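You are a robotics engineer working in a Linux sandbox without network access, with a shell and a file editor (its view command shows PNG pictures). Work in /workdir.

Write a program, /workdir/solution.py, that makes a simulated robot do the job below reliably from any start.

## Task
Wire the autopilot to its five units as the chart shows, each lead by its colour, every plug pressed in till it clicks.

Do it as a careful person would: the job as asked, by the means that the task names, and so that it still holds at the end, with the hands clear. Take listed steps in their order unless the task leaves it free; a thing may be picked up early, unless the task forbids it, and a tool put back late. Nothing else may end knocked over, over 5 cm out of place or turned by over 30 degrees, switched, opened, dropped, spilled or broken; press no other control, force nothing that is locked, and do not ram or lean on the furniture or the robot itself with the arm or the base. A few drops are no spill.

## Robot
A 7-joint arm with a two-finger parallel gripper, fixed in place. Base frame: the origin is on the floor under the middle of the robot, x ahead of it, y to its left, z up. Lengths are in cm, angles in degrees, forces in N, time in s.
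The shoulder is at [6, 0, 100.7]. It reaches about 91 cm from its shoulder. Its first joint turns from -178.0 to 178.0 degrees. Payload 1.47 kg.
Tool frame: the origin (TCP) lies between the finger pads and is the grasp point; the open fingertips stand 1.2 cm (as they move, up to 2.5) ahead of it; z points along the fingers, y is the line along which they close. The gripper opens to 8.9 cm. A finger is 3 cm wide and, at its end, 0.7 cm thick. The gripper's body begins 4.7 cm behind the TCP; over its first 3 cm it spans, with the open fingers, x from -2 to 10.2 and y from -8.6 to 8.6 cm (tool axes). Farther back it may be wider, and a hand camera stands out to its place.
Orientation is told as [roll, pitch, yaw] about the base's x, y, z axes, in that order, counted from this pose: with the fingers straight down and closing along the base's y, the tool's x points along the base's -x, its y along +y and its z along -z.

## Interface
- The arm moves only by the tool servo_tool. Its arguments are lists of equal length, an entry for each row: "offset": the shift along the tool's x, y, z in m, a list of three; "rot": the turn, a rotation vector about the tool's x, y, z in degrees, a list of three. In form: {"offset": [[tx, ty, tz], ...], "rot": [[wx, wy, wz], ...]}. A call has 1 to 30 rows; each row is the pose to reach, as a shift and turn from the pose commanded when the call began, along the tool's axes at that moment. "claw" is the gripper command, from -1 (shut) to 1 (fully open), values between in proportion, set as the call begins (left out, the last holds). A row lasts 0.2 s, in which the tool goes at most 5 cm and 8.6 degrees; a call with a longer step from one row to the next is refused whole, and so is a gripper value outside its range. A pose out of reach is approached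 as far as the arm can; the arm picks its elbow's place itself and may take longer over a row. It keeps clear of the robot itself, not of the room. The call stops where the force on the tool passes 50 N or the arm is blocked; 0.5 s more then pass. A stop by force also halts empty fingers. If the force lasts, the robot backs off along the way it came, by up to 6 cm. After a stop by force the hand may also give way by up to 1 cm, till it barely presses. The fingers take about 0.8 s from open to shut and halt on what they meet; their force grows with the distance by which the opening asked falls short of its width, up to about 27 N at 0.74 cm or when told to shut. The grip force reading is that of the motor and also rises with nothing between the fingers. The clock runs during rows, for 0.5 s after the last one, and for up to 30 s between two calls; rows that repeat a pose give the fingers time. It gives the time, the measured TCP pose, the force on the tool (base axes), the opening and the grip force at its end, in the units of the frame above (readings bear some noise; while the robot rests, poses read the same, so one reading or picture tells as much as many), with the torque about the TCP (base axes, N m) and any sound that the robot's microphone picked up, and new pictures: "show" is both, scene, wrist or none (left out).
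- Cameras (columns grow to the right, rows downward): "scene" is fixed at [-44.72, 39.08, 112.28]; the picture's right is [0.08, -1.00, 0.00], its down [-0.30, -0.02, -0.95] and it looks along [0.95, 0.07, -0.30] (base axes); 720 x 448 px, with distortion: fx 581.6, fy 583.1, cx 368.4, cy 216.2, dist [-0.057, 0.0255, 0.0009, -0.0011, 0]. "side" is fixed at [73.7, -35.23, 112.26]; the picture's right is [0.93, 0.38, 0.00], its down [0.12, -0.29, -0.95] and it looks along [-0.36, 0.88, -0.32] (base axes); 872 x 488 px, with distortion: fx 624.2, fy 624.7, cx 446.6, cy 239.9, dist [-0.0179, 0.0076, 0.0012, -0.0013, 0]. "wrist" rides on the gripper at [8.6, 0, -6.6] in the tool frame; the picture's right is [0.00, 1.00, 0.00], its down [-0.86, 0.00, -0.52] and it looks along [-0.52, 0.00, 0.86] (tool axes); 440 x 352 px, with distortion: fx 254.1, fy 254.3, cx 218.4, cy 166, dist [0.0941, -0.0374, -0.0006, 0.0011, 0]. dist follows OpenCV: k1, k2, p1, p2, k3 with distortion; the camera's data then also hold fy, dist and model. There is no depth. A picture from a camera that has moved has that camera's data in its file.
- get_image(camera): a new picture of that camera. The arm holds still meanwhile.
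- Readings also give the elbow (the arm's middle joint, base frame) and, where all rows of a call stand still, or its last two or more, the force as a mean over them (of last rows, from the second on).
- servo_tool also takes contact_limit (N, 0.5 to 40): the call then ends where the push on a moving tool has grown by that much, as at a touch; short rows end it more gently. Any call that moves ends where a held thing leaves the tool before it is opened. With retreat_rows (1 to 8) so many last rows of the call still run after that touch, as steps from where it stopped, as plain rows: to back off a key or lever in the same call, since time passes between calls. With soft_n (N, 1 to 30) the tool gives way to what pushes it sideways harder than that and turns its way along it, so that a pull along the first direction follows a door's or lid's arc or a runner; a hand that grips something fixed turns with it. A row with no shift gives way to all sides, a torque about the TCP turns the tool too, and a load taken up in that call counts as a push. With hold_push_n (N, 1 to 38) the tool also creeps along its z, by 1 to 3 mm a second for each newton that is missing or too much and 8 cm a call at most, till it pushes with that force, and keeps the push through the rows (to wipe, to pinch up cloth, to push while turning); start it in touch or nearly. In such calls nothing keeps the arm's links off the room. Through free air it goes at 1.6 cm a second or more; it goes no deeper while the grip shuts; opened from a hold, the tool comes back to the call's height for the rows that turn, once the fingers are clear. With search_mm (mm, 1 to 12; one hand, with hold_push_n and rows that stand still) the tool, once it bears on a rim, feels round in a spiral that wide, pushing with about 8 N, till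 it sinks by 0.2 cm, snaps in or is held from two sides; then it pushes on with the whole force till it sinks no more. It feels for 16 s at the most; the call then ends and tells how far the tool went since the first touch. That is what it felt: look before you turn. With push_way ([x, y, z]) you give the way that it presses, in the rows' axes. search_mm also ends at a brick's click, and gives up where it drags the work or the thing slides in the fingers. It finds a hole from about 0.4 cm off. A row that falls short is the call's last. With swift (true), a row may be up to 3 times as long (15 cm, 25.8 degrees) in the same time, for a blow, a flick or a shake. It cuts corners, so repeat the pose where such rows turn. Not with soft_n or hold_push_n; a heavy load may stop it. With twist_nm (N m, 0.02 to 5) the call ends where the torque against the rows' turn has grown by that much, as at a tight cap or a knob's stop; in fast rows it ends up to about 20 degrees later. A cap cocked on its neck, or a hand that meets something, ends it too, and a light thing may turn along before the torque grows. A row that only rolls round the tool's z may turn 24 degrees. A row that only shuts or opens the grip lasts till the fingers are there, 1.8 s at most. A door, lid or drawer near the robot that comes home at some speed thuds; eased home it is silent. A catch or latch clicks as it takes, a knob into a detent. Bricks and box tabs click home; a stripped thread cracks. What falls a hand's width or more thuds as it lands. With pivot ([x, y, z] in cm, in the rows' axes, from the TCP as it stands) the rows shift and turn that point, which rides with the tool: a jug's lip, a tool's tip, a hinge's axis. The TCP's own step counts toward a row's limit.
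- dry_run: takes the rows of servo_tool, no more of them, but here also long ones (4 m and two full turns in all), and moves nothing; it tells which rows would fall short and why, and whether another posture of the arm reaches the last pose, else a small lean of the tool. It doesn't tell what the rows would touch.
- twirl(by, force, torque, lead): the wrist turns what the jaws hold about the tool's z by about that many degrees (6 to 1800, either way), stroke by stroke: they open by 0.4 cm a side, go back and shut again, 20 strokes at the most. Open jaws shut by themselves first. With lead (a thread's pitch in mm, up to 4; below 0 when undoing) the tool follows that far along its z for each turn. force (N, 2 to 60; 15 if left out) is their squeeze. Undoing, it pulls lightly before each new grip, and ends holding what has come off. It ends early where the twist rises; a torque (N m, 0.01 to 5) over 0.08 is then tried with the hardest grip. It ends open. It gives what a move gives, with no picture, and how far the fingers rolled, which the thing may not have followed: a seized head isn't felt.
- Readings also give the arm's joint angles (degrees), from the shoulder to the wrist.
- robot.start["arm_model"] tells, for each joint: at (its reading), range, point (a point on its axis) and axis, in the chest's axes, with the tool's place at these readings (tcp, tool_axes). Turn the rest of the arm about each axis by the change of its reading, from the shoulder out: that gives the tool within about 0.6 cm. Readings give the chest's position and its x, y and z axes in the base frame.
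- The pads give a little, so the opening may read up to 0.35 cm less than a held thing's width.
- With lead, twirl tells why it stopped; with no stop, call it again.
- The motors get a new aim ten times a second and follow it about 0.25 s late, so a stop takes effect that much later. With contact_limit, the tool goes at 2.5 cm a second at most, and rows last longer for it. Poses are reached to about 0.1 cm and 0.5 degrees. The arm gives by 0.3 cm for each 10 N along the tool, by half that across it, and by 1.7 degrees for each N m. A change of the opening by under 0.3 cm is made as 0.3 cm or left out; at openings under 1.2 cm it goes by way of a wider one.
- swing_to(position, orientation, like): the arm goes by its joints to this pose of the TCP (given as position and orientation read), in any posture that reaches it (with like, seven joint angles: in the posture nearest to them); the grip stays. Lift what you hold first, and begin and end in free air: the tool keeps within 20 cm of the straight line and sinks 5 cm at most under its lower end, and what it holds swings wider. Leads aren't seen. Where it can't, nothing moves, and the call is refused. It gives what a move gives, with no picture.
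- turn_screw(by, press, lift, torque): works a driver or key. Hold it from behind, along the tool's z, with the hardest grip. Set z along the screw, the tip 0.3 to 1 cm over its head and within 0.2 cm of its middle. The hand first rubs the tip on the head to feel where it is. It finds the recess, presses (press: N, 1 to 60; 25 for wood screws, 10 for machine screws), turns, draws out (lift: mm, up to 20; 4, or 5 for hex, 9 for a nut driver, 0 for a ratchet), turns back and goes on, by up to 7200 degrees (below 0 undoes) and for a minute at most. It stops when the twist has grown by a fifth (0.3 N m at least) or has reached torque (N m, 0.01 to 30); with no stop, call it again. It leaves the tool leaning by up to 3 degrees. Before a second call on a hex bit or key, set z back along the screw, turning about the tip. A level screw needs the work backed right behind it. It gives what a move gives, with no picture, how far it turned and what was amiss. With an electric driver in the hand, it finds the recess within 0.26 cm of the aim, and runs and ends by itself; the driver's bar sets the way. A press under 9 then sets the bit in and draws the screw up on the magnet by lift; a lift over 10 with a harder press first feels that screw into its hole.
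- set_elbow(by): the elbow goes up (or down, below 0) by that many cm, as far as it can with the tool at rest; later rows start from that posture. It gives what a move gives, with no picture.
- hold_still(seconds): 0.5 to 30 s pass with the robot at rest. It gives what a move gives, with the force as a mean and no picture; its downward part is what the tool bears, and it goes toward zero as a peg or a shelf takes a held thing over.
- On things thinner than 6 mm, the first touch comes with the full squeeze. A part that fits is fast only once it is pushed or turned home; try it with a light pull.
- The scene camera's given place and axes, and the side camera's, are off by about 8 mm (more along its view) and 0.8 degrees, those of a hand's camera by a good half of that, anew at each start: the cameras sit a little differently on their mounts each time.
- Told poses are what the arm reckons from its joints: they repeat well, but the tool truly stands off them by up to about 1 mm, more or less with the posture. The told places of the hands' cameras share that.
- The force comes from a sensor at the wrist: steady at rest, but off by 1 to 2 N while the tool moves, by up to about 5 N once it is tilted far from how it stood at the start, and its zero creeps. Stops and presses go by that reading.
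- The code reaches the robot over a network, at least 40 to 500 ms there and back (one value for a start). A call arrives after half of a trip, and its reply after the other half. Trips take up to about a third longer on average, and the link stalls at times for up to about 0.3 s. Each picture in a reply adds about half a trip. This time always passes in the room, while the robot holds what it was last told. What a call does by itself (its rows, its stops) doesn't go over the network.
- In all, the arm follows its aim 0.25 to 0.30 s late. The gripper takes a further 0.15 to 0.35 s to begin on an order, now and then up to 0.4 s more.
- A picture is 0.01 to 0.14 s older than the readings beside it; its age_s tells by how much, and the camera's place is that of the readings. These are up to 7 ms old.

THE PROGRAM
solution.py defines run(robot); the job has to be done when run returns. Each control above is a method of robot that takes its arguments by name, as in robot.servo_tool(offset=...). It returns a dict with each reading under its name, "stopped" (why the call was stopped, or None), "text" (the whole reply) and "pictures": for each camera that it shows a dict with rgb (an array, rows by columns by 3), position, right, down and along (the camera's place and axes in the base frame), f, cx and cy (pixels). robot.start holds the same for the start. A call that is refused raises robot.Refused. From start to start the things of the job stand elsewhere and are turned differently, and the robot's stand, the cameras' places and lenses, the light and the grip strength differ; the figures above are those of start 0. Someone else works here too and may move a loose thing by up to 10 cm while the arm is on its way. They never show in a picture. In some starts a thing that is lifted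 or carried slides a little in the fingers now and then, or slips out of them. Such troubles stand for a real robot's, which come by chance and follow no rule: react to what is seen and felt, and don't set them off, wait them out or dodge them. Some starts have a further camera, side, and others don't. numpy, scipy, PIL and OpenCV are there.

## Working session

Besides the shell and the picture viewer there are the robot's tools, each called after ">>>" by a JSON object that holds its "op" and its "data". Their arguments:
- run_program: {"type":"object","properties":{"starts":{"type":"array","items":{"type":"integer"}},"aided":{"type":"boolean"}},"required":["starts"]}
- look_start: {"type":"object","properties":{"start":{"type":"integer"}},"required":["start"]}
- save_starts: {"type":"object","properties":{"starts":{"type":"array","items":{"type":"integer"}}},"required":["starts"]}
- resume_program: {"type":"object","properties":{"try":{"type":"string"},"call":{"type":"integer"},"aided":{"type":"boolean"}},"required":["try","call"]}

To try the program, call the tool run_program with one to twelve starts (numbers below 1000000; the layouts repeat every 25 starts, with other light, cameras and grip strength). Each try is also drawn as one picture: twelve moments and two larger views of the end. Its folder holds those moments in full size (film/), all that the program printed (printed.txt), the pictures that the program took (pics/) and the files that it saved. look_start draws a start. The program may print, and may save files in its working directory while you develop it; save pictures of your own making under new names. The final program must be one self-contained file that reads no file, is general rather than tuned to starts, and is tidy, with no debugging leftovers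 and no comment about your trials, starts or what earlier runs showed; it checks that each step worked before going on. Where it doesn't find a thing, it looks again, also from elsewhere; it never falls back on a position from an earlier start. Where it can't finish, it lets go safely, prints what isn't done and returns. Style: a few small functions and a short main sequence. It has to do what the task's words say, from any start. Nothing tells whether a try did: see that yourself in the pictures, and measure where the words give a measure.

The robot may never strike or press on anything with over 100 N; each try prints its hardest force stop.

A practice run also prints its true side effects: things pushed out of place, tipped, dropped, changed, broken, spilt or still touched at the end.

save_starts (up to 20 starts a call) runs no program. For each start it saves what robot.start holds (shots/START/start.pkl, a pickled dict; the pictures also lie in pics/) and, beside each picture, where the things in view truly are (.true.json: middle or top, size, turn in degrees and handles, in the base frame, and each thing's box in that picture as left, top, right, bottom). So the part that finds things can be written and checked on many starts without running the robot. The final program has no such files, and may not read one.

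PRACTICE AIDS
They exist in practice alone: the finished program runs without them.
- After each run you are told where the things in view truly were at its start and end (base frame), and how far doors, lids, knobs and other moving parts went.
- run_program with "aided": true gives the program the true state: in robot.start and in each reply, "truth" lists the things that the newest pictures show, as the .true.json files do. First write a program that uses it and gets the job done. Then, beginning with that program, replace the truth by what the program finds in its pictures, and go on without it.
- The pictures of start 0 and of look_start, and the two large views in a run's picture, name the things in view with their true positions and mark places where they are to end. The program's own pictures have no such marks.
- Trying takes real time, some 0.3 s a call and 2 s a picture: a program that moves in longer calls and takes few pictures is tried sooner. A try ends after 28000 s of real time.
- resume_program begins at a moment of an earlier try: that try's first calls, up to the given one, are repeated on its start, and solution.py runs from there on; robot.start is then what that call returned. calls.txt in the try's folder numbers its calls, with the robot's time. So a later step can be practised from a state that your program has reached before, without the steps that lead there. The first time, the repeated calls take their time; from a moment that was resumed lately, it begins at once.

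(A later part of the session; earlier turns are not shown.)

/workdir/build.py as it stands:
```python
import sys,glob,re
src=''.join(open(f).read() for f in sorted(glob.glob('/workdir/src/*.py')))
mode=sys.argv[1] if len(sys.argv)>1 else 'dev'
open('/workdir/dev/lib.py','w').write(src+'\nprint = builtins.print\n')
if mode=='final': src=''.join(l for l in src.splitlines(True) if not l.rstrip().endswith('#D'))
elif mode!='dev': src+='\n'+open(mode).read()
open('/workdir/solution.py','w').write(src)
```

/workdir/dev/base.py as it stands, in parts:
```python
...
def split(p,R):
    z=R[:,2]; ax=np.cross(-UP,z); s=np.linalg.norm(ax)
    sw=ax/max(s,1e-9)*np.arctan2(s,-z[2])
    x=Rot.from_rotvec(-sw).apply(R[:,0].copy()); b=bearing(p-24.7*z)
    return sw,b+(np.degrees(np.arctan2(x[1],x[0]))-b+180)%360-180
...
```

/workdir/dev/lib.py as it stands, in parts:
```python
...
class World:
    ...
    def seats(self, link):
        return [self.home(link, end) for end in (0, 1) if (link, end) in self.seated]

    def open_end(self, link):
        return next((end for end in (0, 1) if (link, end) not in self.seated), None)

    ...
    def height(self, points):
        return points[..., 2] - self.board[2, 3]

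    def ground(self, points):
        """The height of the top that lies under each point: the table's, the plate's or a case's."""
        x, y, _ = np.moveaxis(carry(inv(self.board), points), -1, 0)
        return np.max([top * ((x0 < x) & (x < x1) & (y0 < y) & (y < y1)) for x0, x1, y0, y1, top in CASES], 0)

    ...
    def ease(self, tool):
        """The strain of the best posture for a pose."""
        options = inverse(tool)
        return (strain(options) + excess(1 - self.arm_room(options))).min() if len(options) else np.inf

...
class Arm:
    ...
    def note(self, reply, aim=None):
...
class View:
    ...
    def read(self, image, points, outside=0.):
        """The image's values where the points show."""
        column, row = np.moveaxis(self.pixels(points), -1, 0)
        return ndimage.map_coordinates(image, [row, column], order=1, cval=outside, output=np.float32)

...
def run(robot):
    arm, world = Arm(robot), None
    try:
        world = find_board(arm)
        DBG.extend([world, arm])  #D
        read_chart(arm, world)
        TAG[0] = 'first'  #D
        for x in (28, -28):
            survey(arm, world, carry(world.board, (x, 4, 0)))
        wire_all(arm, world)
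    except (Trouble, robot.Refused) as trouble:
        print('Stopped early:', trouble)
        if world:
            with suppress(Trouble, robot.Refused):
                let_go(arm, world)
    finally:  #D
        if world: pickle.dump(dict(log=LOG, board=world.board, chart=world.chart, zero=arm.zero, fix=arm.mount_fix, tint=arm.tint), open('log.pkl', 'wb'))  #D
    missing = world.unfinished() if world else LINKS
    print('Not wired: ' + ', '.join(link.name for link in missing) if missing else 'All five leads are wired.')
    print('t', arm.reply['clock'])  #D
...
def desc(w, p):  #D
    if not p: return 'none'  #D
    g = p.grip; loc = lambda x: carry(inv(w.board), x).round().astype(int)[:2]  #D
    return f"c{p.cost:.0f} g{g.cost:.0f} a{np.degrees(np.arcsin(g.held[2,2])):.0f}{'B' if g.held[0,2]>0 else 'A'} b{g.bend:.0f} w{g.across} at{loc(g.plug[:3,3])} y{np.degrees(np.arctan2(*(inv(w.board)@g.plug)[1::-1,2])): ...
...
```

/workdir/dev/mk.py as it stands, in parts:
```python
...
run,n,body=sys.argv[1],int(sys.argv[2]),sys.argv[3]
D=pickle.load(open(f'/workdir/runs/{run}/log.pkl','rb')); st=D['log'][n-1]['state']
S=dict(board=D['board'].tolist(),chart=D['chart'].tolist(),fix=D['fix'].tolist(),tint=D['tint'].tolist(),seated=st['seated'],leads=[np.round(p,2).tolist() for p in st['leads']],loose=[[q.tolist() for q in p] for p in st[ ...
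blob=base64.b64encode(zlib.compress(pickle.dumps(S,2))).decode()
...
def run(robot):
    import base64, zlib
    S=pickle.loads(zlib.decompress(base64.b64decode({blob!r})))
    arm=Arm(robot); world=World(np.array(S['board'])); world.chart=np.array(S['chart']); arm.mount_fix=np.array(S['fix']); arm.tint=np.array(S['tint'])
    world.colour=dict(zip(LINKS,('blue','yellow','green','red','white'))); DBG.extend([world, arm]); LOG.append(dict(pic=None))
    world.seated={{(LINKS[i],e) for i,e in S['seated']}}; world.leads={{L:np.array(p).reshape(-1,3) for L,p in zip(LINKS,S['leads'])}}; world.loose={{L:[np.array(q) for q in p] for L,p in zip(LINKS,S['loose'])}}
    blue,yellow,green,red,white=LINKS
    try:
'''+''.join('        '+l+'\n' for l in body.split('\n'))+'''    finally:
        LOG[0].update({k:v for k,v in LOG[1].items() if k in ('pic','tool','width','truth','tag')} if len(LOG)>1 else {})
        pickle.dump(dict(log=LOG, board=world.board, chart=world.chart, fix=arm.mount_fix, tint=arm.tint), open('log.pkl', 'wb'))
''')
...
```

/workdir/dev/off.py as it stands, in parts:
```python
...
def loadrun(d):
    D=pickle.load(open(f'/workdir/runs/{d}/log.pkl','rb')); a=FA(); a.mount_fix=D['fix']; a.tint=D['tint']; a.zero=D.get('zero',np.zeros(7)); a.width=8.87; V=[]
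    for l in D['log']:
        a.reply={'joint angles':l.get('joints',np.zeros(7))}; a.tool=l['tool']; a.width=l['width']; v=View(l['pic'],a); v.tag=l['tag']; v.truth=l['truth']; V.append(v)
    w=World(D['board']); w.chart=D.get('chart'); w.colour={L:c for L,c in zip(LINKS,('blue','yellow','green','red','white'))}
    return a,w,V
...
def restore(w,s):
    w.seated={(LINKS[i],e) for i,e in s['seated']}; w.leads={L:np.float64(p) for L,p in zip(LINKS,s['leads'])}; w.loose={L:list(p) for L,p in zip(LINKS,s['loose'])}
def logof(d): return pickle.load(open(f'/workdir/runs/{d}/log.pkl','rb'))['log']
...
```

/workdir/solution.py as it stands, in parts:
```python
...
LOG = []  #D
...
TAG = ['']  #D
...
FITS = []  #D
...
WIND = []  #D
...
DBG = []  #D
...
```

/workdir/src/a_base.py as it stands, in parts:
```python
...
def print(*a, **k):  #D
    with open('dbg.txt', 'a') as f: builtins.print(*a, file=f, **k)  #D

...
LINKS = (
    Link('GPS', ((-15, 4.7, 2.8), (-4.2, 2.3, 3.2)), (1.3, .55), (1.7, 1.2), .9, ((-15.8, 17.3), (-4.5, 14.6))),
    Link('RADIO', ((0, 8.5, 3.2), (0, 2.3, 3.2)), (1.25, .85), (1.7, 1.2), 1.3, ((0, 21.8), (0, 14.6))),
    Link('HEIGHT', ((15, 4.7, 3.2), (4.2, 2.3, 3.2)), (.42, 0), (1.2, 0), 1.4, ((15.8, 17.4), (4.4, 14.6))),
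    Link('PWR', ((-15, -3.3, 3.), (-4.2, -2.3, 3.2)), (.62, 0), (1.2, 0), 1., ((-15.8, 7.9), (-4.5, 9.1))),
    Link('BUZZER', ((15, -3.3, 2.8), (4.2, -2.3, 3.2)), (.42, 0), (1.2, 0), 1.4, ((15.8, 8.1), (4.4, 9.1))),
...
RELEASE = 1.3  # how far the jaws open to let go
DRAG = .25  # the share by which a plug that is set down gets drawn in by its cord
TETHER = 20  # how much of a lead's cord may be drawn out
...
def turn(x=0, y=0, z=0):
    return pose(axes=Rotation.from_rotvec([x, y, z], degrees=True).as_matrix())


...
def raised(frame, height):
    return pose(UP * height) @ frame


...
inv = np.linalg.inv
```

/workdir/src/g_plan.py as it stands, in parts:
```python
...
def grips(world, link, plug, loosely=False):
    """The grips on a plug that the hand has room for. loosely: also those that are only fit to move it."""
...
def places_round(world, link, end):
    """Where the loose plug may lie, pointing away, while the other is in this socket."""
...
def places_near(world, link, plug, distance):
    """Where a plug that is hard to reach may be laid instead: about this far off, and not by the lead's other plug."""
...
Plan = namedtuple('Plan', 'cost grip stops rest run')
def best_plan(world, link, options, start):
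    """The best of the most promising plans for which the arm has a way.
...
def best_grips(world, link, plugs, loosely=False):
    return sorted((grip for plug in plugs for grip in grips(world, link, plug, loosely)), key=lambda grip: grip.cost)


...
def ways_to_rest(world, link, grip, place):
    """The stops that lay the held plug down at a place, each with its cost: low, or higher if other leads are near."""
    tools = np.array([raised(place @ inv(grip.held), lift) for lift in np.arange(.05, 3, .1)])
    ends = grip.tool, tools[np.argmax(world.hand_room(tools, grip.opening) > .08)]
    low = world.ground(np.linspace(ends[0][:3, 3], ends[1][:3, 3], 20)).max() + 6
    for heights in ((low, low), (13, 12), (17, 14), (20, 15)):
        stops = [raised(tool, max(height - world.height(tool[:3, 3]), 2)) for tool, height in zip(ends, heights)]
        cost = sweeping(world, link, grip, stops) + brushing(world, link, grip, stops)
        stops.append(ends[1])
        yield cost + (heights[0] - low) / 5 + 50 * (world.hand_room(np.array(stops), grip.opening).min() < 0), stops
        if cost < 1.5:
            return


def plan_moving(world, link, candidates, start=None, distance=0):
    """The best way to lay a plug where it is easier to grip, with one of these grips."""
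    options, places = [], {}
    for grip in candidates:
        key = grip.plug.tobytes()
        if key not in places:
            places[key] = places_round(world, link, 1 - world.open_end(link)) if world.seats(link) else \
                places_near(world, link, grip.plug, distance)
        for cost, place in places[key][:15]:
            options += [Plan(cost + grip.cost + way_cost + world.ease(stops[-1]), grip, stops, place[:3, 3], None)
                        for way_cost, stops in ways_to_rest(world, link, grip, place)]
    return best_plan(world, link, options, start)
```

>>> {"op": "run_program", "data": {"starts": [400], "aided": true}}

```text
start 400: the program ran to its end; ended at 530 s after 268 calls; force stops 0; side effects: none; picture: runs/060_start400/film.png
truly, at the start (base frame, cm): red lead middle [13.0, 65.5, 73.3]; red plug middle [18.3, 58.3, 73.6], turned -130.0 degrees; red plug middle [21.1, 61.6, 73.6], turned -130.0 degrees; blue lead middle [20.2, 69.3, 73.3]; blue plug middle [26.1, 62.6, 73.6], turned -124.0 degrees; blue plug middle [28.6, 66.2, 73.6], turned -124.0 degrees; yellow lead middle [23.9, 76.6, 73.3]; yellow plug middle [31.8, 72.0, 73.6], turned -106.0 degrees; yellow plug middle [33.0, 76.2, 73.6], turned -106.0 degrees; green lead middle [73.1, 28.7, 73.3]; green plug middle [65.1, 33.1, 73.6], turned 47.0 degrees; green plug middle [68.0, 36.4, 73.6], turned 47.0 degrees; white lead middle [65.2, 20.8, 73.3]; white plug middle [56.6, 24.0, 73.6], turned 56.0 degrees; white plug middle [59.1, 27.7, 73.6], turned 56.0 degrees
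truly, at the end (base frame, cm): red lead middle [13.0, 65.5, 73.3]; red plug middle [18.3, 58.3, 73.6], turned -130.0 degrees; red plug middle [21.1, 61.6, 73.6], turned -130.0 degrees; blue lead middle [20.2, 69.3, 73.3]; blue plug middle [26.1, 62.6, 73.6], turned -124.0 degrees; blue plug middle [28.5, 66.1, 73.6], turned -125.0 degrees; yellow lead middle [47.5, 53.8, 78.5]; yellow plug middle [43.2, 44.2, 77.0], turned 143.0 degrees; yellow plug middle [48.0, 50.8, 76.9], turned 135.0 degrees; green lead middle [73.1, 28.7, 73.3]; green plug middle [65.1, 33.1, 73.6], turned 47.0 degrees; green plug middle [68.0, 36.4, 73.6], turned 47.0 degrees; white lead middle [65.2, 20.8, 73.3]; white plug middle [56.6, 24.0, 73.6], turned 56.0 degrees; white plug middle [59.1, 27.7, 73.6], turned 56.0 degrees; wiring chart middle [64.9, 59.4, 87.5], turned -40.0 degrees
```

```bash
cd /workdir && grep -v -E "wind|hover|felt|ready" runs/060_start400/dbg.txt | cut -c1-170; for d in runs/05[5-8]_*; do n=$(grep -E "^(yellow|blue) . plan .*move c.* w1.2" $d/dbg.txt | wc -l); [ $n -gt 0 ] && echo $d $n $(grep -E "^(yellow|blue) . plan .*move c.* w1.2" $d/dbg.txt | awk '{print substr($1,1,1) $2 "#" $NF}' | head -14); done
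```

```text
board 8 0.09 [152.62 149.44 136.65] [41.87 44.93 73.03] [-0.   -0.06  0.03  0.05  0.1   0.06 -0.01]
board 16 0.08 [152.62 149.44 136.65] [41.88 44.93 73.02] [ 0.   -0.05  0.02  0.03  0.08  0.06 -0.01]
yellow 0 plan none move c24 g13 a20B b-1 w1.7 at[-26  12] y30 dip-0 roll-0 rest[-26   8] y110 t 131.1 n 26
   grip 1.72 [ 0.06  0.03 -0.1 ] true[-0.02  0.04  0.15] tilt 90 vs 90
   put c22 g13 a20B b-1 w1.7 at[-26  13] y62 dip-0 roll-0 rest[-24  11] y92
   laid [-0.01  0.01  0.07]
yellow 0 plan c30 g6 a60B b1 w1.7 at[-28  16] y74 dip-0 roll0 rest[0 0] y-103 move none t 215.9 n 32
   grip 1.72 [ 0.05 -0.06  0.  ] true[-0.02  0.08  0.18] tilt 89 vs 90
   then c28 g6 a60B b1 w1.7 at[-28  16] y74 dip-0 roll0 rest[0 0] y56
   press 22 True [-0.07 -0.07 -0.65] 0.09
yellow 1 plan none move c10 g0 a-20A b0 w1.2 at[-2 -2] y-81 dip-0 roll0 rest[2 0] y-80 t 336.2 n 39
   grip 1.2 [ 0.01 -0.02 -0.02] true[ 0.03 -0.06  0.1 ] tilt 92 vs 90
   put c10 g0 a-20A b0 w1.2 at[-2 -2] y-81 dip-0 roll-0 rest[2 0] y-80
   laid [-0.05  0.03  0.04]
yellow 1 plan none move c10 g0 a0A b1 w1.2 at[1 0] y-73 dip0 roll0 rest[2 0] y-80 t 406.9 n 45
   grip 1.2 [ 0.06 -0.01 -0.03] true[ 0.03 -0.12  0.28] tilt 90 vs 90
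   put c10 g0 a0A b1 w1.2 at[1 0] y-72 dip0 roll0 rest[2 0] y-80
   laid [-0.03 -0.02  0.01]
yellow 1 plan none move c11 g1 a-20A b0 w1.2 at[2 0] y-66 dip-0 roll0 rest[2 0] y-80 t 476.1 n 51
   grip 1.2 [ 0.06 -0.03 -0.03] true[ 0.03 -0.05  0.13] tilt 90 vs 90
   put c11 g1 a-20A b0 w1.2 at[2 0] y-65 dip-0 roll-0 rest[2 0] y-80
   laid [0.02 0.06 0.04]
Not wired: GPS, RADIO, HEIGHT, PWR, BUZZER
t 529.9
runs/055_start325 5 b1#65 b1#71 b1#77 b1#83 b1#89
runs/055_start348 11 y1#33 b1#162 b1#171 b1#216 y1#270 y1#296 y1#302 y1#308 y1#316 y1#322 y1#328
runs/057_start350 9 y1#39 y1#45 y1#51 y1#57 y1#63 y1#69 y1#77 y1#83 y1#89
runs/057_start361 2 y1#33 y1#39
runs/058_start380 1 b1#80
```

```bash
cd /workdir && python3 - <<'E'
p='src/g_plan.py'; s=open(p).read()
old=s[s.index('def plan_moving('):]
new='''def plan_moving(world, link, candidates, start=None, distance=0):
    """The best way to lay a plug where it is easier to grip, with one of these grips.
    One that is held on edge is rolled so that it falls flat, to either side by turns."""
    options, places, roll = [], {}, TOPPLE * (-1) ** len(world.failed)
    for grip in candidates:
        key = grip.plug.tobytes()
        if key not in places:
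            places[key] = places_round(world, link, 1 - world.open_end(link)) if world.seats(link) else \\
                places_near(world, link, grip.plug, distance)
        rolls = ((0, roll), (4, -roll), (14, 0)) if grip.across == link.body[1] else ((0, 0),)
        for (cost, place), (roll_cost, angle) in product(places[key][:15], rolls):
            cost += grip.cost + roll_cost
            options += [Plan(cost + way_cost + world.ease(stops[-1]), grip, stops, place[:3, 3], None)
                        for way_cost, stops in ways_to_rest(world, link, grip, place @ turn(z=angle))]
    return best_plan(world, link, options, start)
'''
s=s.replace(old,new)
old=s[s.index("    tools = np.array([raised(place @ inv(grip.held), lift)"):s.index("def plan_moving(")]
print(old)
new=old.replace("grip.opening","opening").replace("    ends = grip.tool,","    opening = grip.across + RELEASE + .2\n    ends = grip.tool,")
s=s.replace(old,new)
open(p,'w').write(s)
p='src/a_base.py'; s=open(p).read()
s=s.replace("DRAG = .25 ","TOPPLE = 55  # how far a plug on edge is rolled to fall flat\nDRAG = .25 ")
open(p,'w').write(s)
p='dev/mk.py'; s=open(p).read()
s=s.replace("fix=D['fix'].tolist(),","fix=D['fix'].tolist(),zero=D['zero'].tolist(),").replace("arm.tint=np.array(S['tint'])","arm.tint=np.array(S['tint']); arm.zero=np.array(S['zero']); arm.note(robot.start)").replace("'tool','width','truth','tag')","'tool','width','truth','tag','joints')").replace("fix=arm.mount_fix,","zero=arm.zero, fix=arm.mount_fix,")
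open(p,'w').write(s)
E
python3 build.py; cat > dev/t72.py <<'E'
from off import *
import sys,time
for arg in sys.argv[1:]:
    d,n,li=arg.split(':'); a,w,V=loadrun(d); restore(w,logof(d)[int(n)-1]['state']); L=LINKS[int(li)]
    for k in (0,1):
        w.failed=[np.eye(4)]*k
        t=time.time(); p=plan_moving(w,L,best_grips(w,L,w.loose[L],True)[:10])
        if p: e=p.stops[-1]@p.grip.held; print(arg,k,desc(w,p),'endroll',np.degrees(np.arcsin(e[2,1])).round(),'h',(w.height(e[:3,3])-w.ground(e[:3,3])).round(1),'t',round(time.time()-t))
        else: print(arg,k,'none')
E
cd dev && OMP_NUM_THREADS=1 OPENBLAS_NUM_THREADS=1 python3 t72.py 060_start400:33:1 057_start350:39:1
```

```text
    tools = np.array([raised(place @ inv(grip.held), lift) for lift in np.arange(.05, 3, .1)])
    ends = grip.tool, tools[np.argmax(world.hand_room(tools, grip.opening) > .08)]
    low = world.ground(np.linspace(ends[0][:3, 3], ends[1][:3, 3], 20)).max() + 6
    for heights in ((low, low), (13, 12), (17, 14), (20, 15)):
        stops = [raised(tool, max(height - world.height(tool[:3, 3]), 2)) for tool, height in zip(ends, heights)]
        cost = sweeping(world, link, grip, stops) + brushing(world, link, grip, stops)
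        stops.append(ends[1])
        yield cost + (heights[0] - low) / 5 + 50 * (world.hand_room(np.array(stops), grip.opening).min() < 0), stops
        if cost < 1.5:
            return


Traceback (most recent call last):
  File "/workdir/dev/t72.py", line 4, in <module>
    d,n,li=arg.split(':'); a,w,V=loadrun(d); restore(w,logof(d)[int(n)-1]['state']); L=LINKS[int(li)]
                                                       ~~~~~~~~~~~~~~~~~~^^^^^^^^^
KeyError: 'state'
```

```bash
cd /workdir/dev && OMP_NUM_THREADS=1 OPENBLAS_NUM_THREADS=1 python3 t72.py 060_start400:39:1 057_start350:39:1 057_start361:33:1 055_start325:65:0 055_start348:162:0 058_start380:80:0; grep -E "^blue 1|put|grip |TROUBLE|jammed" ../runs/055_start325/dbg.txt | cut -c1-160 | sed -n 4,30p
```

```text
060_start400:39:1 0 c12 g0 a-20A b0 w1.2 at[-2 -2] y-81 dip-0 roll0 rest[2 0] y-80 endroll -55.0 h 2.8 t 9
060_start400:39:1 1 c12 g0 a-20A b0 w1.2 at[-2 -2] y-81 dip-0 roll0 rest[0 0] y-90 endroll 55.0 h 2.3 t 9
057_start350:39:1 0 c11 g0 a-20A b1 w1.2 at[0 0] y-109 dip-0 roll-0 rest[2 0] y-80 endroll -55.0 h 2.8 t 9
057_start350:39:1 1 c12 g0 a-20A b1 w1.2 at[0 0] y-109 dip-0 roll-0 rest[2 0] y-80 endroll 55.0 h 2.3 t 8
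057_start361:33:1 0 c11 g0 a20A b1 w1.2 at[1 2] y-97 dip0 roll-0 rest[2 0] y-80 endroll -55.0 h 2.9 t 9
057_start361:33:1 1 c11 g0 a20A b1 w1.2 at[1 2] y-97 dip0 roll-0 rest[-2  0] y-100 endroll 55.0 h 2.9 t 9
055_start325:65:0 0 c22 g7 a20B b-0 w1.2 at[-28   5] y-155 dip0 roll-0 rest[-26  11] y150 endroll 55.0 h 2.8 t 8
055_start325:65:0 1 c18 g7 a20B b-0 w1.2 at[-28   5] y-155 dip0 roll-0 rest[-26  11] y150 endroll 55.0 h 2.8 t 11
055_start348:162:0 0 c17 g10 a0B b1 w1.2 at[-28  13] y145 dip-0 roll-0 rest[-33  -2] y-160 endroll -55.0 h 2.5 t 16
055_start348:162:0 1 c22 g9 a0B b1 w1.2 at[-28  13] y145 dip-0 roll-0 rest[-34   8] y170 endroll 55.0 h 2.8 t 15
058_start380:80:0 0 c10 g2 a-0B b-1 w1.2 at[-27  18] y148 dip-0 roll-0 rest[-28   2] y-170 endroll -55.0 h 2.8 t 9
058_start380:80:0 1 c5 g2 a-0B b-1 w1.2 at[-27  18] y148 dip-0 roll-0 rest[-27  19] y130 endroll 55.0 h 2.8 t 9
   grip 1.73 [-0.02 -0.03 -0.01] true[-0.03 -0.08  0.11] tilt 90 vs 90
   grip 1.79 [-0.03  0.01 -0.03] true[-0.05 -0.03  0.07] tilt 90 vs 88
   grip 1.73 [-0.02  0.    0.01] true[-0.03 -0.01  0.12] tilt 90 vs 90
blue 1 plan none move c19 g13 a20B b-1 w1.7 at[-31  12] y-170 dip0 roll0 rest[-28   5] y180 t 655.1 n 59
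   grip 1.73 [ 0.12  0.07 -0.2 ] true[-0.03  0.03  0.16] tilt 91 vs 90
   put c18 g13 a20B b-1 w1.7 at[-31  12] y-170 dip0 roll-0 rest[-28   5] y180
blue 1 plan none move c12 g7 a20B b-0 w1.2 at[-28   5] y-155 dip0 roll-0 rest[-28   5] y180 t 726.6 n 65
   grip 1.2 [ 0.03  0.   -0.04] true[ 0.02 -0.01  0.05] tilt 91 vs 90
   put c11 g7 a20B b-0 w1.2 at[-28   5] y-155 dip0 roll-0 rest[-31   5] y180
blue 1 plan none move c11 g7 a20A b1 w1.2 at[-31   4] y-165 dip-0 roll0 rest[-28   5] y180 t 794.8 n 71
   grip 1.2 [ 0.04  0.01 -0.01] true[0.02 0.06 0.15] tilt 90 vs 90
   put c10 g7 a20A b1 w1.2 at[-31   4] y-165 dip-0 roll0 rest[-28   5] y180
blue 1 plan none move c10 g7 a20A b1 w1.2 at[-27   4] y-163 dip0 roll-0 rest[-28   5] y180 t 867.3 n 77
   grip 1.2 [-0.06  0.01 -0.07] true[ 0.02 -0.04  0.09] tilt 89 vs 90
   put c10 g7 a20A b1 w1.2 at[-27   4] y-162 dip0 roll-0 rest[-28   5] y180
blue 1 plan none move c19 g9 a-20B b1 w1.2 at[-27   4] y-165 dip0 roll-0 rest[-28   2] y-170 t 940.9 n 83
   grip 1.2 [ 0.    0.01 -0.07] true[ 0.02 -0.02 -0.11] tilt 89 vs 90
   put c18 g9 a-20B b1 w1.2 at[-27   4] y-165 dip0 roll-0 rest[-28   2] y-170
blue 1 plan none move c12 g8 a40B b1 w1.2 at[-28   2] y-162 dip0 roll-0 rest[-28   5] y180 t 1017.4 n 89
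   grip 1.24 [ 0.25 -0.01 -0.1 ] true[ 0.02 -0.11  0.13] tilt 90 vs 90
   put c11 g8 a40B b1 w1.2 at[-28   2] y-161 dip0 roll-0 rest[-28   5] y180
   grip 1.68 [ 0.02 -0.02  0.01] true[-0.03  0.03 -0.02] tilt 1 vs 0
blue 1 plan c34 g9 a14A b-1 w1.7 at[-31   3] y-143 dip-0 roll0 move none t 1168.2 n 97
   grip 1.73 [-0.02  0.   -0.01] true[-0.04 -0.01  0.15] tilt 90 vs 90
   grip 1.15 [ 0.01 -0.02 -0.05] true[-0.03  0.03  0.11] tilt 90 vs 90
   grip 1.15 [-0.01  0.03 -0.  ] true[-0.03  0.08  0.2 ] tilt 90 vs 90
   grip 1.15 [ 0.01 -0.   -0.05] true[-0.03 -0.06  0.15] tilt 90 vs 90
```

```bash
cd /workdir && python3 dev/mk.py 060_start400 39 'for attempt in range(4):
    if yellow in world.unfinished(): try_once(arm, world, yellow, plug_in, attempt % 3 < 2)'; grep -n "get_image" runs/060_start400/calls.txt | sed -n 38,40p
```

```text
call 182 336.4 s get_image
178:178 330.8 s get_image
182:182 336.4 s get_image
188:188 354.1 s get_image
```

>>> {"op": "resume_program", "data": {"try": "060_start400", "call": 182, "aided": true}}

```text
start 400: the program ran to its end; ended at 494 s after 72 calls; force stops 0; side effects: none; picture: runs/061_start400/film.png
truly, at the start (base frame, cm): red lead middle [13.0, 65.5, 73.3]; red plug middle [18.3, 58.3, 73.6], turned -130.0 degrees; red plug middle [21.1, 61.6, 73.6], turned -130.0 degrees; blue lead middle [20.2, 69.3, 73.3]; blue plug middle [26.1, 62.6, 73.6], turned -124.0 degrees; blue plug middle [28.6, 66.2, 73.6], turned -124.0 degrees; yellow lead middle [23.9, 76.6, 73.3]; yellow plug middle [31.8, 72.0, 73.6], turned -106.0 degrees; yellow plug middle [33.0, 76.2, 73.6], turned -106.0 degrees; green lead middle [73.1, 28.7, 73.3]; green plug middle [65.1, 33.1, 73.6], turned 47.0 degrees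; green plug middle [68.0, 36.4, 73.6], turned 47.0 degrees; white lead middle [65.2, 20.8, 73.3]; white plug middle [56.6, 24.0, 73.6], turned 56.0 degrees; white plug middle [59.1, 27.7, 73.6], turned 56.0 degrees
truly, at the end (base frame, cm): red lead middle [13.0, 65.5, 73.3]; red plug middle [18.3, 58.3, 73.6], turned -130.0 degrees; red plug middle [21.1, 61.6, 73.6], turned -130.0 degrees; blue lead middle [20.2, 69.3, 73.3]; blue plug middle [26.1, 62.6, 73.6], turned -124.0 degrees; blue plug middle [28.5, 66.1, 73.6], turned -125.0 degrees; yellow lead middle [45.0, 52.4, 83.0]; yellow plug middle [43.6, 46.4, 76.9], turned 135.0 degrees; yellow plug middle [48.0, 50.8, 76.9], turned 135.0 degrees; green lead middle [73.1, 28.7, 73.3]; green plug middle [65.1, 33.1, 73.6], turned 47.0 degrees; green plug middle [68.0, 36.4, 73.6], turned 47.0 degrees; white lead middle [65.2, 20.8, 73.3]; white plug middle [56.6, 24.0, 73.6], turned 56.0 degrees; white plug middle [59.1, 27.7, 73.6], turned 56.0 degrees; wiring chart middle [64.9, 59.4, 87.5], turned -40.0 degrees
```

```bash
cd /workdir && grep -v -E "wind|hover|felt|ready" runs/061_start400/dbg.txt | cut -c1-170; python3 dev/mk.py 057_start350 39 'for attempt in range(5):
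    if yellow in world.unfinished(): try_once(arm, world, yellow, plug_in, attempt % 3 < 2)'
```

```text
yellow 1 plan none move c12 g0 a-20A b0 w1.2 at[-2 -2] y-81 dip-0 roll0 rest[2 0] y-80 t 336.4 n 1
   grip 1.2 [ 0.01 -0.04 -0.04] true[ 0.03 -0.1   0.05] tilt 92 vs 90
   put c12 g0 a-20A b0 w1.2 at[-2 -2] y-81 dip0 roll-0 rest[0 0] y-90
   laid [-0.04  0.07 -0.03]
yellow 1 plan c22 g1 a14A b-1 w1.7 at[0 1] y-55 dip0 roll0 move none t 409.1 n 7
   grip 1.72 [-0.03 -0.01  0.02] true[-0.02 -0.16  0.13] tilt 90 vs 90
   then c21 g1 a14A b-1 w1.7 at[0 1] y-55 dip0 roll0
   press 22 True [-0.08 -0.14 -0.62] 0.08
call 188 331.4 s get_image
```

>>> {"op": "resume_program", "data": {"try": "057_start350", "call": 188, "aided": true}}

```text
start 350: the program ran to its end; ended at 778 s after 231 calls; force stops 0; side effects: none; picture: runs/062_start350/film.png
truly, at the start (base frame, cm): red lead middle [13.0, 65.5, 73.3]; red plug middle [18.3, 58.3, 73.6], turned -130.0 degrees; red plug middle [21.1, 61.6, 73.6], turned -130.0 degrees; blue lead middle [20.2, 69.3, 73.3]; blue plug middle [26.1, 62.6, 73.6], turned -124.0 degrees; blue plug middle [28.6, 66.2, 73.6], turned -124.0 degrees; yellow lead middle [23.9, 76.6, 73.3]; yellow plug middle [31.8, 72.0, 73.6], turned -106.0 degrees; yellow plug middle [33.0, 76.2, 73.6], turned -106.0 degrees; green lead middle [73.1, 28.7, 73.3]; green plug middle [65.1, 33.1, 73.6], turned 47.0 degrees; green plug middle [68.0, 36.4, 73.6], turned 47.0 degrees; white lead middle [65.2, 20.8, 73.3]; white plug middle [56.6, 24.0, 73.6], turned 56.0 degrees; white plug middle [59.1, 27.7, 73.6], turned 56.0 degrees
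truly, at the end (base frame, cm): red lead middle [13.0, 65.5, 73.3]; red plug middle [18.3, 58.3, 73.6], turned -130.0 degrees; red plug middle [21.1, 61.6, 73.6], turned -130.0 degrees; blue lead middle [20.2, 69.3, 73.3]; blue plug middle [26.1, 62.6, 73.6], turned -124.0 degrees; blue plug middle [28.6, 66.2, 73.6], turned -124.0 degrees; yellow lead middle [48.7, 48.8, 84.5]; yellow plug middle [48.0, 50.9, 76.9], turned 135.0 degrees; yellow plug middle [43.6, 46.4, 76.9], turned 135.0 degrees; green lead middle [73.1, 28.7, 73.3]; green plug middle [65.1, 33.1, 73.6], turned 47.0 degrees; green plug middle [68.0, 36.4, 73.6], turned 47.0 degrees; white lead middle [65.2, 20.8, 73.3]; white plug middle [56.6, 24.0, 73.6], turned 56.0 degrees; white plug middle [59.1, 27.7, 73.6], turned 56.0 degrees; wiring chart middle [64.9, 59.4, 87.5], turned -40.0 degrees
```

```bash
cd /workdir && grep -v -E "wind|hover|felt|ready" runs/062_start350/dbg.txt | cut -c1-170; python3 dev/mk.py 055_start325 65 'for attempt in range(5):
    if blue in world.unfinished(): try_once(arm, world, blue, plug_in, attempt % 3 < 2)'
```

```text
yellow 1 plan none move c11 g0 a-20A b1 w1.2 at[0 0] y-109 dip-0 roll-0 rest[2 0] y-80 t 331.4 n 1
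   grip 1.22 [-0.    0.01 -0.07] true[0.05 0.1  0.04] tilt 90 vs 90
   put c12 g0 a-20A b1 w1.2 at[0 0] y-109 dip0 roll-0 rest[2 0] y-80
   laid [-0.04  0.05  0.06]
yellow 1 plan c21 g1 a14A b1 w1.7 at[-2  3] y-129 dip1 roll41 move none t 403.4 n 7
   jammed 2.09
   jammed 2.09
   jammed 1.22
   jammed 1.29
   grip 1.82 [-0.09  0.56 -0.66] true[ 0.01 -0.06  0.06] tilt 91 vs 88
   then c19 g1 a14A b1 w1.7 at[-2  3] y-128 dip2 roll41
  TROUBLE the arm was stopped: the held thing left the tool; the commanded pose is now the measured one t 456.8
RADIO: the arm was stopped: the held thing left the tool; the commanded pose is now the measured one
yellow 1 plan none move c11 g0 a-20B b1 w1.2 at[-2  3] y-130 dip3 roll-32 rest[2 0] y-80 t 489.4 n 13
   grip 1.22 [-0.04 -0.01  0.01] true[ 0.39 -0.01  0.26] tilt 95 vs 89
   put c14 g0 a-20B b1 w1.2 at[-2  3] y-128 dip1 roll-0 rest[2 0] y-80
   laid [ 0.02 -0.    0.01]
yellow 1 plan c22 g2 a14A b1 w1.7 at[2 0] y-108 dip-0 roll0 move none t 563.0 n 19
   grip 1.75 [-0.04  0.04 -0.  ] true[ 0.09  0.07 -0.01] tilt 90 vs 90
   then c22 g2 a14A b1 w1.7 at[2 0] y-107 dip-0 roll0
   press 22 False [-0.18 -0.08 -0.19] -0.82
   press 22 False [-0.09 -0.13 -0.17] -0.5
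   failed true[-0.01  0.03 -0.17] tilt 7 vs 4
  TROUBLE the plug did not click t 652.0
RADIO: the plug did not click
   put none
yellow 1 plan c19 g2 a23A b1 w1.2 at[2 1] y-127 dip2 roll-27 move none t 698.1 n 27
   grip 1.22 [-0.05  0.02 -0.02] true[0.01 0.08 0.04] tilt 92 vs 87
   then c17 g2 a23A b1 w1.2 at[2 1] y-127 dip3 roll-27
   press 22 True [-0.14  0.14 -0.67] 0.11
call 373 726.8 s get_image
```

>>> {"op": "resume_program", "data": {"try": "055_start325", "call": 373, "aided": true}}

```text
start 325: the program ran to its end; ended at 918 s after 86 calls; force stops 0; side effects: none; picture: runs/063_start325/film.png
truly, at the start (base frame, cm): red lead middle [13.0, 65.5, 73.3]; red plug middle [18.3, 58.3, 73.6], turned -130.0 degrees; red plug middle [21.1, 61.6, 73.6], turned -130.0 degrees; blue lead middle [20.2, 69.3, 73.3]; blue plug middle [26.1, 62.6, 73.6], turned -124.0 degrees; blue plug middle [28.6, 66.2, 73.6], turned -124.0 degrees; yellow lead middle [23.9, 76.6, 73.3]; yellow plug middle [31.8, 72.0, 73.6], turned -106.0 degrees; yellow plug middle [33.0, 76.2, 73.6], turned -106.0 degrees; green lead middle [73.1, 28.7, 73.3]; green plug middle [65.1, 33.1, 73.6], turned 47.0 degrees; green plug middle [68.0, 36.4, 73.6], turned 47.0 degrees; white lead middle [65.2, 20.8, 73.3]; white plug middle [56.6, 24.0, 73.6], turned 56.0 degrees; white plug middle [59.1, 27.7, 73.6], turned 56.0 degrees
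truly, at the end (base frame, cm): red lead middle [13.0, 65.5, 73.3]; red plug middle [18.3, 58.3, 73.6], turned -130.0 degrees; red plug middle [21.1, 61.6, 73.6], turned -130.0 degrees; blue lead middle [36.4, 53.1, 79.0]; blue plug middle [34.7, 58.7, 76.7], turned 135.0 degrees; blue plug middle [40.7, 49.5, 77.1], turned -45.0 degrees; yellow lead middle [47.2, 52.8, 79.0]; yellow plug middle [43.5, 46.4, 77.8], turned 158.0 degrees; yellow plug middle [48.0, 50.8, 76.9], turned 135.0 degrees; green lead middle [73.1, 28.7, 73.3]; green plug middle [65.1, 33.1, 73.6], turned 47.0 degrees; green plug middle [68.0, 36.4, 73.6], turned 47.0 degrees; white lead middle [65.2, 20.8, 73.3]; white plug middle [56.6, 24.0, 73.6], turned 56.0 degrees; white plug middle [59.1, 27.7, 73.6], turned 56.0 degrees; wiring chart middle [64.9, 59.4, 87.5], turned -40.0 degrees
```

```bash
cd /workdir && grep -v -E "wind|hover|felt|ready" runs/063_start325/dbg.txt | cut -c1-170
```

```text
blue 1 plan none move c22 g7 a20B b-0 w1.2 at[-28   5] y-155 dip0 roll-0 rest[-26  11] y150 t 726.8 n 1
   grip 1.2 [0.04 0.01 0.  ] true[ 0.02  0.01 -0.01] tilt 90 vs 90
   put c16 g7 a20B b-0 w1.2 at[-28   5] y-156 dip0 roll-0 rest[-26  11] y150
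   laid [-0.04  0.02  0.01]
blue 1 plan c21 g12 a45B b1 w1.2 at[-26  12] y170 dip-0 roll0 move none t 808.6 n 7
   grip 1.2 [ 0.04 -0.04 -0.03] true[0.02 0.02 0.02] tilt 90 vs 90
   then c20 g12 a45B b1 w1.2 at[-26  12] y170 dip0 roll0
   press 22 False [ 0.03  0.01 -0.54] -0.2
   press 25 True [ 0.14  0.05 -0.77] 0.38
   rise stopped 15.0 8.0 stopped in row 1: the force on the tool changed by as much as was aske
   rise stopped 16.0 7.0 stopped in row 1: the force on the tool changed by as much as was aske
   rise stopped 15.0 7.0 stopped in row 1: the force on the tool changed by as much as was aske
   HEARD pop 914.8
```

```bash
cd /workdir && tail -22 runs/063_start325/calls.txt | tr '\n' ';'; grep -c "rise stopped" runs/05[5-8]_*/dbg.txt | grep -v ":0" ; grep -H -B3 "HEARD pop" runs/05[5-8]_*/dbg.txt | cut -c1-150 | head -60; ls runs/063_start325/film
```

```text
438 866.5 s servo_tool;439 867.7 s servo_tool;440 868.9 s servo_tool;441 871.7 s servo_tool;442 876.7 s servo_tool;443 878.5 s servo_tool;444 880.9 s servo_tool;445 882.1 s servo_tool;446 884.7 s servo_tool;447 889.5 s servo_tool;448 891.3 s servo_tool;449 893.7 s servo_tool;450 896.4 s servo_tool;451 898.0 s servo_tool;452 899.8 s servo_tool;453 901.3 s servo_tool;454 903.0 s servo_tool;455 904.5 s servo_tool;456 905.8 s servo_tool;457 907.8 s servo_tool;458 914.8 s servo_tool;459 917.5 s servo_tool;runs/055_start327/dbg.txt:8
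runs/055_start341/dbg.txt:4
runs/057_start353/dbg.txt:5
runs/058_start381/dbg.txt:1
runs/055_start325/dbg.txt-blue 0 plan c6 g0 a60B b0 w1.7 at[-15   5] y0 dip90 roll0 rest[-31   5] y100 move none t 1073.2 n 91
runs/055_start325/dbg.txt-   grip 1.68 [ 0.02 -0.02  0.01] true[-0.03  0.03 -0.02] tilt 1 vs 0
runs/055_start325/dbg.txt-   then c5 g0 a60B b0 w1.7 at[-15   5] y0 dip90 roll0 rest[-28   2] y-124
runs/055_start325/dbg.txt:   HEARD pop 1097.3
--
runs/055_start330/dbg.txt-yellow 0 plan c23 g2 a60B b-1 w1.7 at[0 8] y0 dip90 roll0 rest[0 0] y-118 move none t 270.6 n 37
runs/055_start330/dbg.txt-   grip 1.72 [-0.01  0.03  0.02] true[ 0.   -0.01 -0.02] tilt 0 vs 0
runs/055_start330/dbg.txt-   then c20 g2 a60B b-1 w1.7 at[0 8] y0 dip90 roll0 rest[0 0] y104
runs/055_start330/dbg.txt:   HEARD pop 311.2
--
runs/055_start341/dbg.txt-   grip 1.2 [ 0.06 -0.01 -0.01] true[-0.04  0.02  0.03] tilt 0 vs 0
runs/055_start341/dbg.txt-   then c3 g1 a60B b-1 w1.2 at[-4  2] y0 dip90 roll0
runs/055_start341/dbg.txt-   wind 13.0 [13. 13.] 12.0
runs/055_start341/dbg.txt:   HEARD pop 2164.1
--
runs/055_start341/dbg.txt-   grip 1.2 [-0.    0.03 -0.01] true[-0.01  0.    0.02] tilt 1 vs 0
runs/055_start341/dbg.txt-   then c1 g0 a60B b-1 w1.2 at[ 4 -2] y0 dip90 roll0
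runs/055_start341/dbg.txt-   wind 150.0 [150. 110.] 14.0
runs/055_start341/dbg.txt:   HEARD pop 2982.2
--
runs/055_start341/dbg.txt-   grip 1.2 [-0.02 -0.   -0.03] true[-0.04  0.02  0.05] tilt 1 vs 0
runs/055_start341/dbg.txt-   then c3 g2 a55B b-1 w1.2 at[-4  2] y0 dip90 roll0
runs/055_start341/dbg.txt-   wind 13.0 [13. 13.] 12.0
runs/055_start341/dbg.txt:   HEARD pop 3437.8
--
runs/055_start341/dbg.txt-   rise stopped 16.0 7.0 stopped in row 2: the force on the tool changed by as much as was aske
runs/055_start341/dbg.txt-   rise stopped 14.0 9.0 stopped in row 2: the force on the tool changed by as much as was aske
runs/055_start341/dbg.txt-   rise stopped 14.0 9.0 stopped in row 1: the force on the tool changed by as much as was aske
runs/055_start341/dbg.txt:   HEARD pop 4792.4
--
runs/055_start346/dbg.txt-PWR: the plug did not click
runs/055_start346/dbg.txt-   put c7 g1 a14A b-1 w1.2 at[-29   6] y175 dip0 roll-0 rest[-25   9] y130
runs/055_start346/dbg.txt-   wind 68.0 [-34.   0.] 13.0
runs/055_start346/dbg.txt:   HEARD pop 988.7
--
runs/055_start346/dbg.txt-   grip 1.21 [ 0.02  0.03 -0.06] true[0.02 0.03 0.05] tilt 1 vs 0
runs/055_start346/dbg.txt-   then c1 g0 a55B b-1 w1.2 at[-15  -3] y0 dipnan roll0
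runs/055_start346/dbg.txt-   wind 40.0 [20. 40.] 12.0
runs/055_start346/dbg.txt:   HEARD pop 1675.2
--
runs/055_start348/dbg.txt-   grip 1.24 [ 0.05 -0.11 -0.1 ] true[-0.09  0.11  0.07] tilt 0 vs 0
runs/055_start348/dbg.txt-   then c5 g2 a50B b-1 w1.2 at[-4  2] y0 dip90 roll0
runs/055_start348/dbg.txt-   wind 13.0 [13. 13.] 12.0
runs/055_start348/dbg.txt:   HEARD pop 1664.5
--
runs/055_start348/dbg.txt-GPS: the plug did not click
runs/055_start348/dbg.txt-   put c9 g2 a50B b-1 w1.2 at[-4  2] y0 dip90 roll0 rest[-31  14] y150
runs/055_start348/dbg.txt-   wind 58.0 [12. -0.] 16.0
runs/055_start348/dbg.txt:   HEARD pop 1696.5
runs/055_start348/dbg.txt:   HEARD pop 1698.3
--
runs/055_start348/dbg.txt-blue 0 plan c18 g2 a28A b1 w1.2 at[-15   5] y0 dip90 roll0 rest[-33  -2] y172 move none t 2137.5 n 172
runs/055_start348/dbg.txt-   grip 1.21 [-0.01 -0.01 -0.05] true[-0.03  0.01 -0.02] tilt 1 vs 0
runs/055_start348/dbg.txt-   then c18 g2 a28A b1 w1.2 at[-15   5] y0 dip90 roll0 rest[-33  -2] y-142
runs/055_start348/dbg.txt:   HEARD pop 2166.6
--
runs/055_start348/dbg.txt-blue 0 plan c21 g5 a14A b-1 w1.2 at[-15   5] y0 dip90 roll0 rest[-33  -2] y125 move none t 2449.3 n 191
runs/055_start348/dbg.txt-   grip 1.21 [ 0.01 -0.01  0.04] true[-0.03  0.01 -0.02] tilt 2 vs 0
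runs/055_start348/dbg.txt-   then c21 g5 a14A b-1 w1.2 at[-15   5] y0 dip90 roll0 rest[-33  -2] y179
runs/055_start348/dbg.txt:   HEARD pop 2477.2
00_0s.png
01_34s.png
02_59s.png
03_95s.png
04_127s.png
05_204s.png
06_271s.png
07_384s.png
08_475s.png
09_669s.png
10_787s.png
11_918s.png
```

View /workdir/runs/063_start325/film.png

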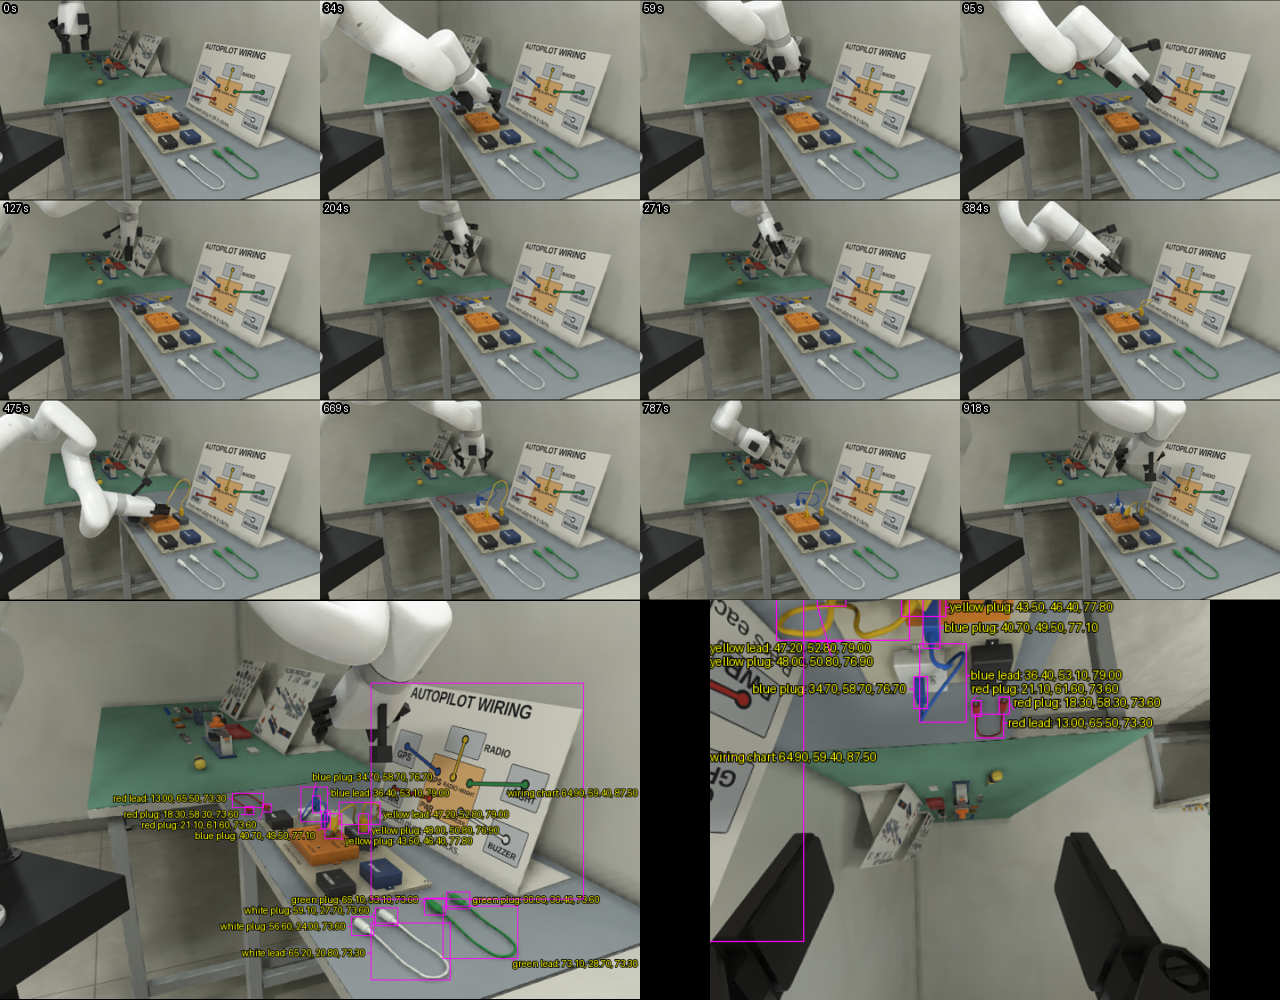

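```bash
cd /workdir && cat > dev/check.py <<'E'
import ast,re,builtins
s=open('/workdir/solution.py').read(); t=ast.parse(s); defs=set()
print('long',[i+1 for i,l in enumerate(s.splitlines()) if len(l)>120],'debug',re.findall(r'#D|DBG|LOG|TAG|FITS|WIND|truth|pickle|open\(',s))
for n in ast.walk(t):
    if isinstance(n,(ast.FunctionDef,ast.ClassDef)): defs.add(n.name)
    if isinstance(n,(ast.Import,ast.ImportFrom)): defs|={(a.asname or a.name) for a in n.names}
for n in t.body:
    if isinstance(n,ast.Assign): defs|={x.id for x in ast.walk(n) if isinstance(x,ast.Name) and isinstance(x.ctx,ast.Store)}
print('unused',[d for d in defs if len(re.findall(r'\b'+d+r'\b',s))<2])
for f in ast.walk(t):
    if isinstance(f,ast.FunctionDef):
        st={x.id for x in ast.walk(f) if isinstance(x,ast.Name) and isinstance(x.ctx,ast.Store)}|{a.arg for a in f.args.args}
        u=st-{x.id for x in ast.walk(f) if isinstance(x,ast.Name) and isinstance(x.ctx,ast.Load)}-{'_','self'}
        if u: print(f.name,u)
al={x.id for x in ast.walk(t) if isinstance(x,ast.Name) and isinstance(x.ctx,ast.Store)}|defs|{a.arg for a in ast.walk(t) if isinstance(a,ast.arg)}|{h.name for h in ast.walk(t) if isinstance(h,ast.ExceptHandler)}
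print('undefined',{x.id for x in ast.walk(t) if isinstance(x,ast.Name) and isinstance(x.ctx,ast.Load)}-al-set(dir(builtins)))
E
python3 build.py final && python3 dev/check.py && diff final_059.py solution.py; cp solution.py final_064.py
```

```text
long [] debug []
unused []
undefined set()
46a47
> TOPPLE = 55  # how far a plug on edge is rolled to fall flat
1257c1258,1259
<     ends = grip.tool, tools[np.argmax(world.hand_room(tools, grip.opening) > .08)]
---
>     opening = grip.across + RELEASE + .2
>     ends = grip.tool, tools[np.argmax(world.hand_room(tools, opening) > .08)]
1263c1265
<         yield cost + (heights[0] - low) / 5 + 50 * (world.hand_room(np.array(stops), grip.opening).min() < 0), stops
---
>         yield cost + (heights[0] - low) / 5 + 50 * (world.hand_room(np.array(stops), opening).min() < 0), stops
1269,1270c1271,1273
<     """The best way to lay a plug where it is easier to grip, with one of these grips."""
<     options, places = [], {}
---
>     """The best way to lay a plug where it is easier to grip, with one of these grips.
>     One that is held on edge is rolled so that it falls flat, to either side by turns."""
>     options, places, roll = [], {}, TOPPLE * (-1) ** len(world.failed)
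1276,1278c1279,1283
<         for cost, place in places[key][:15]:
<             options += [Plan(cost + grip.cost + way_cost + world.ease(stops[-1]), grip, stops, place[:3, 3], None)
<                         for way_cost, stops in ways_to_rest(world, link, grip, place)]
---
>         rolls = ((0, roll), (4, -roll), (14, 0)) if grip.across == link.body[1] else ((0, 0),)
>         for (cost, place), (roll_cost, angle) in product(places[key][:15], rolls):
>             cost += grip.cost + roll_cost
>             options += [Plan(cost + way_cost + world.ease(stops[-1]), grip, stops, place[:3, 3], None)
>                         for way_cost, stops in ways_to_rest(world, link, grip, place @ turn(z=angle))]
```

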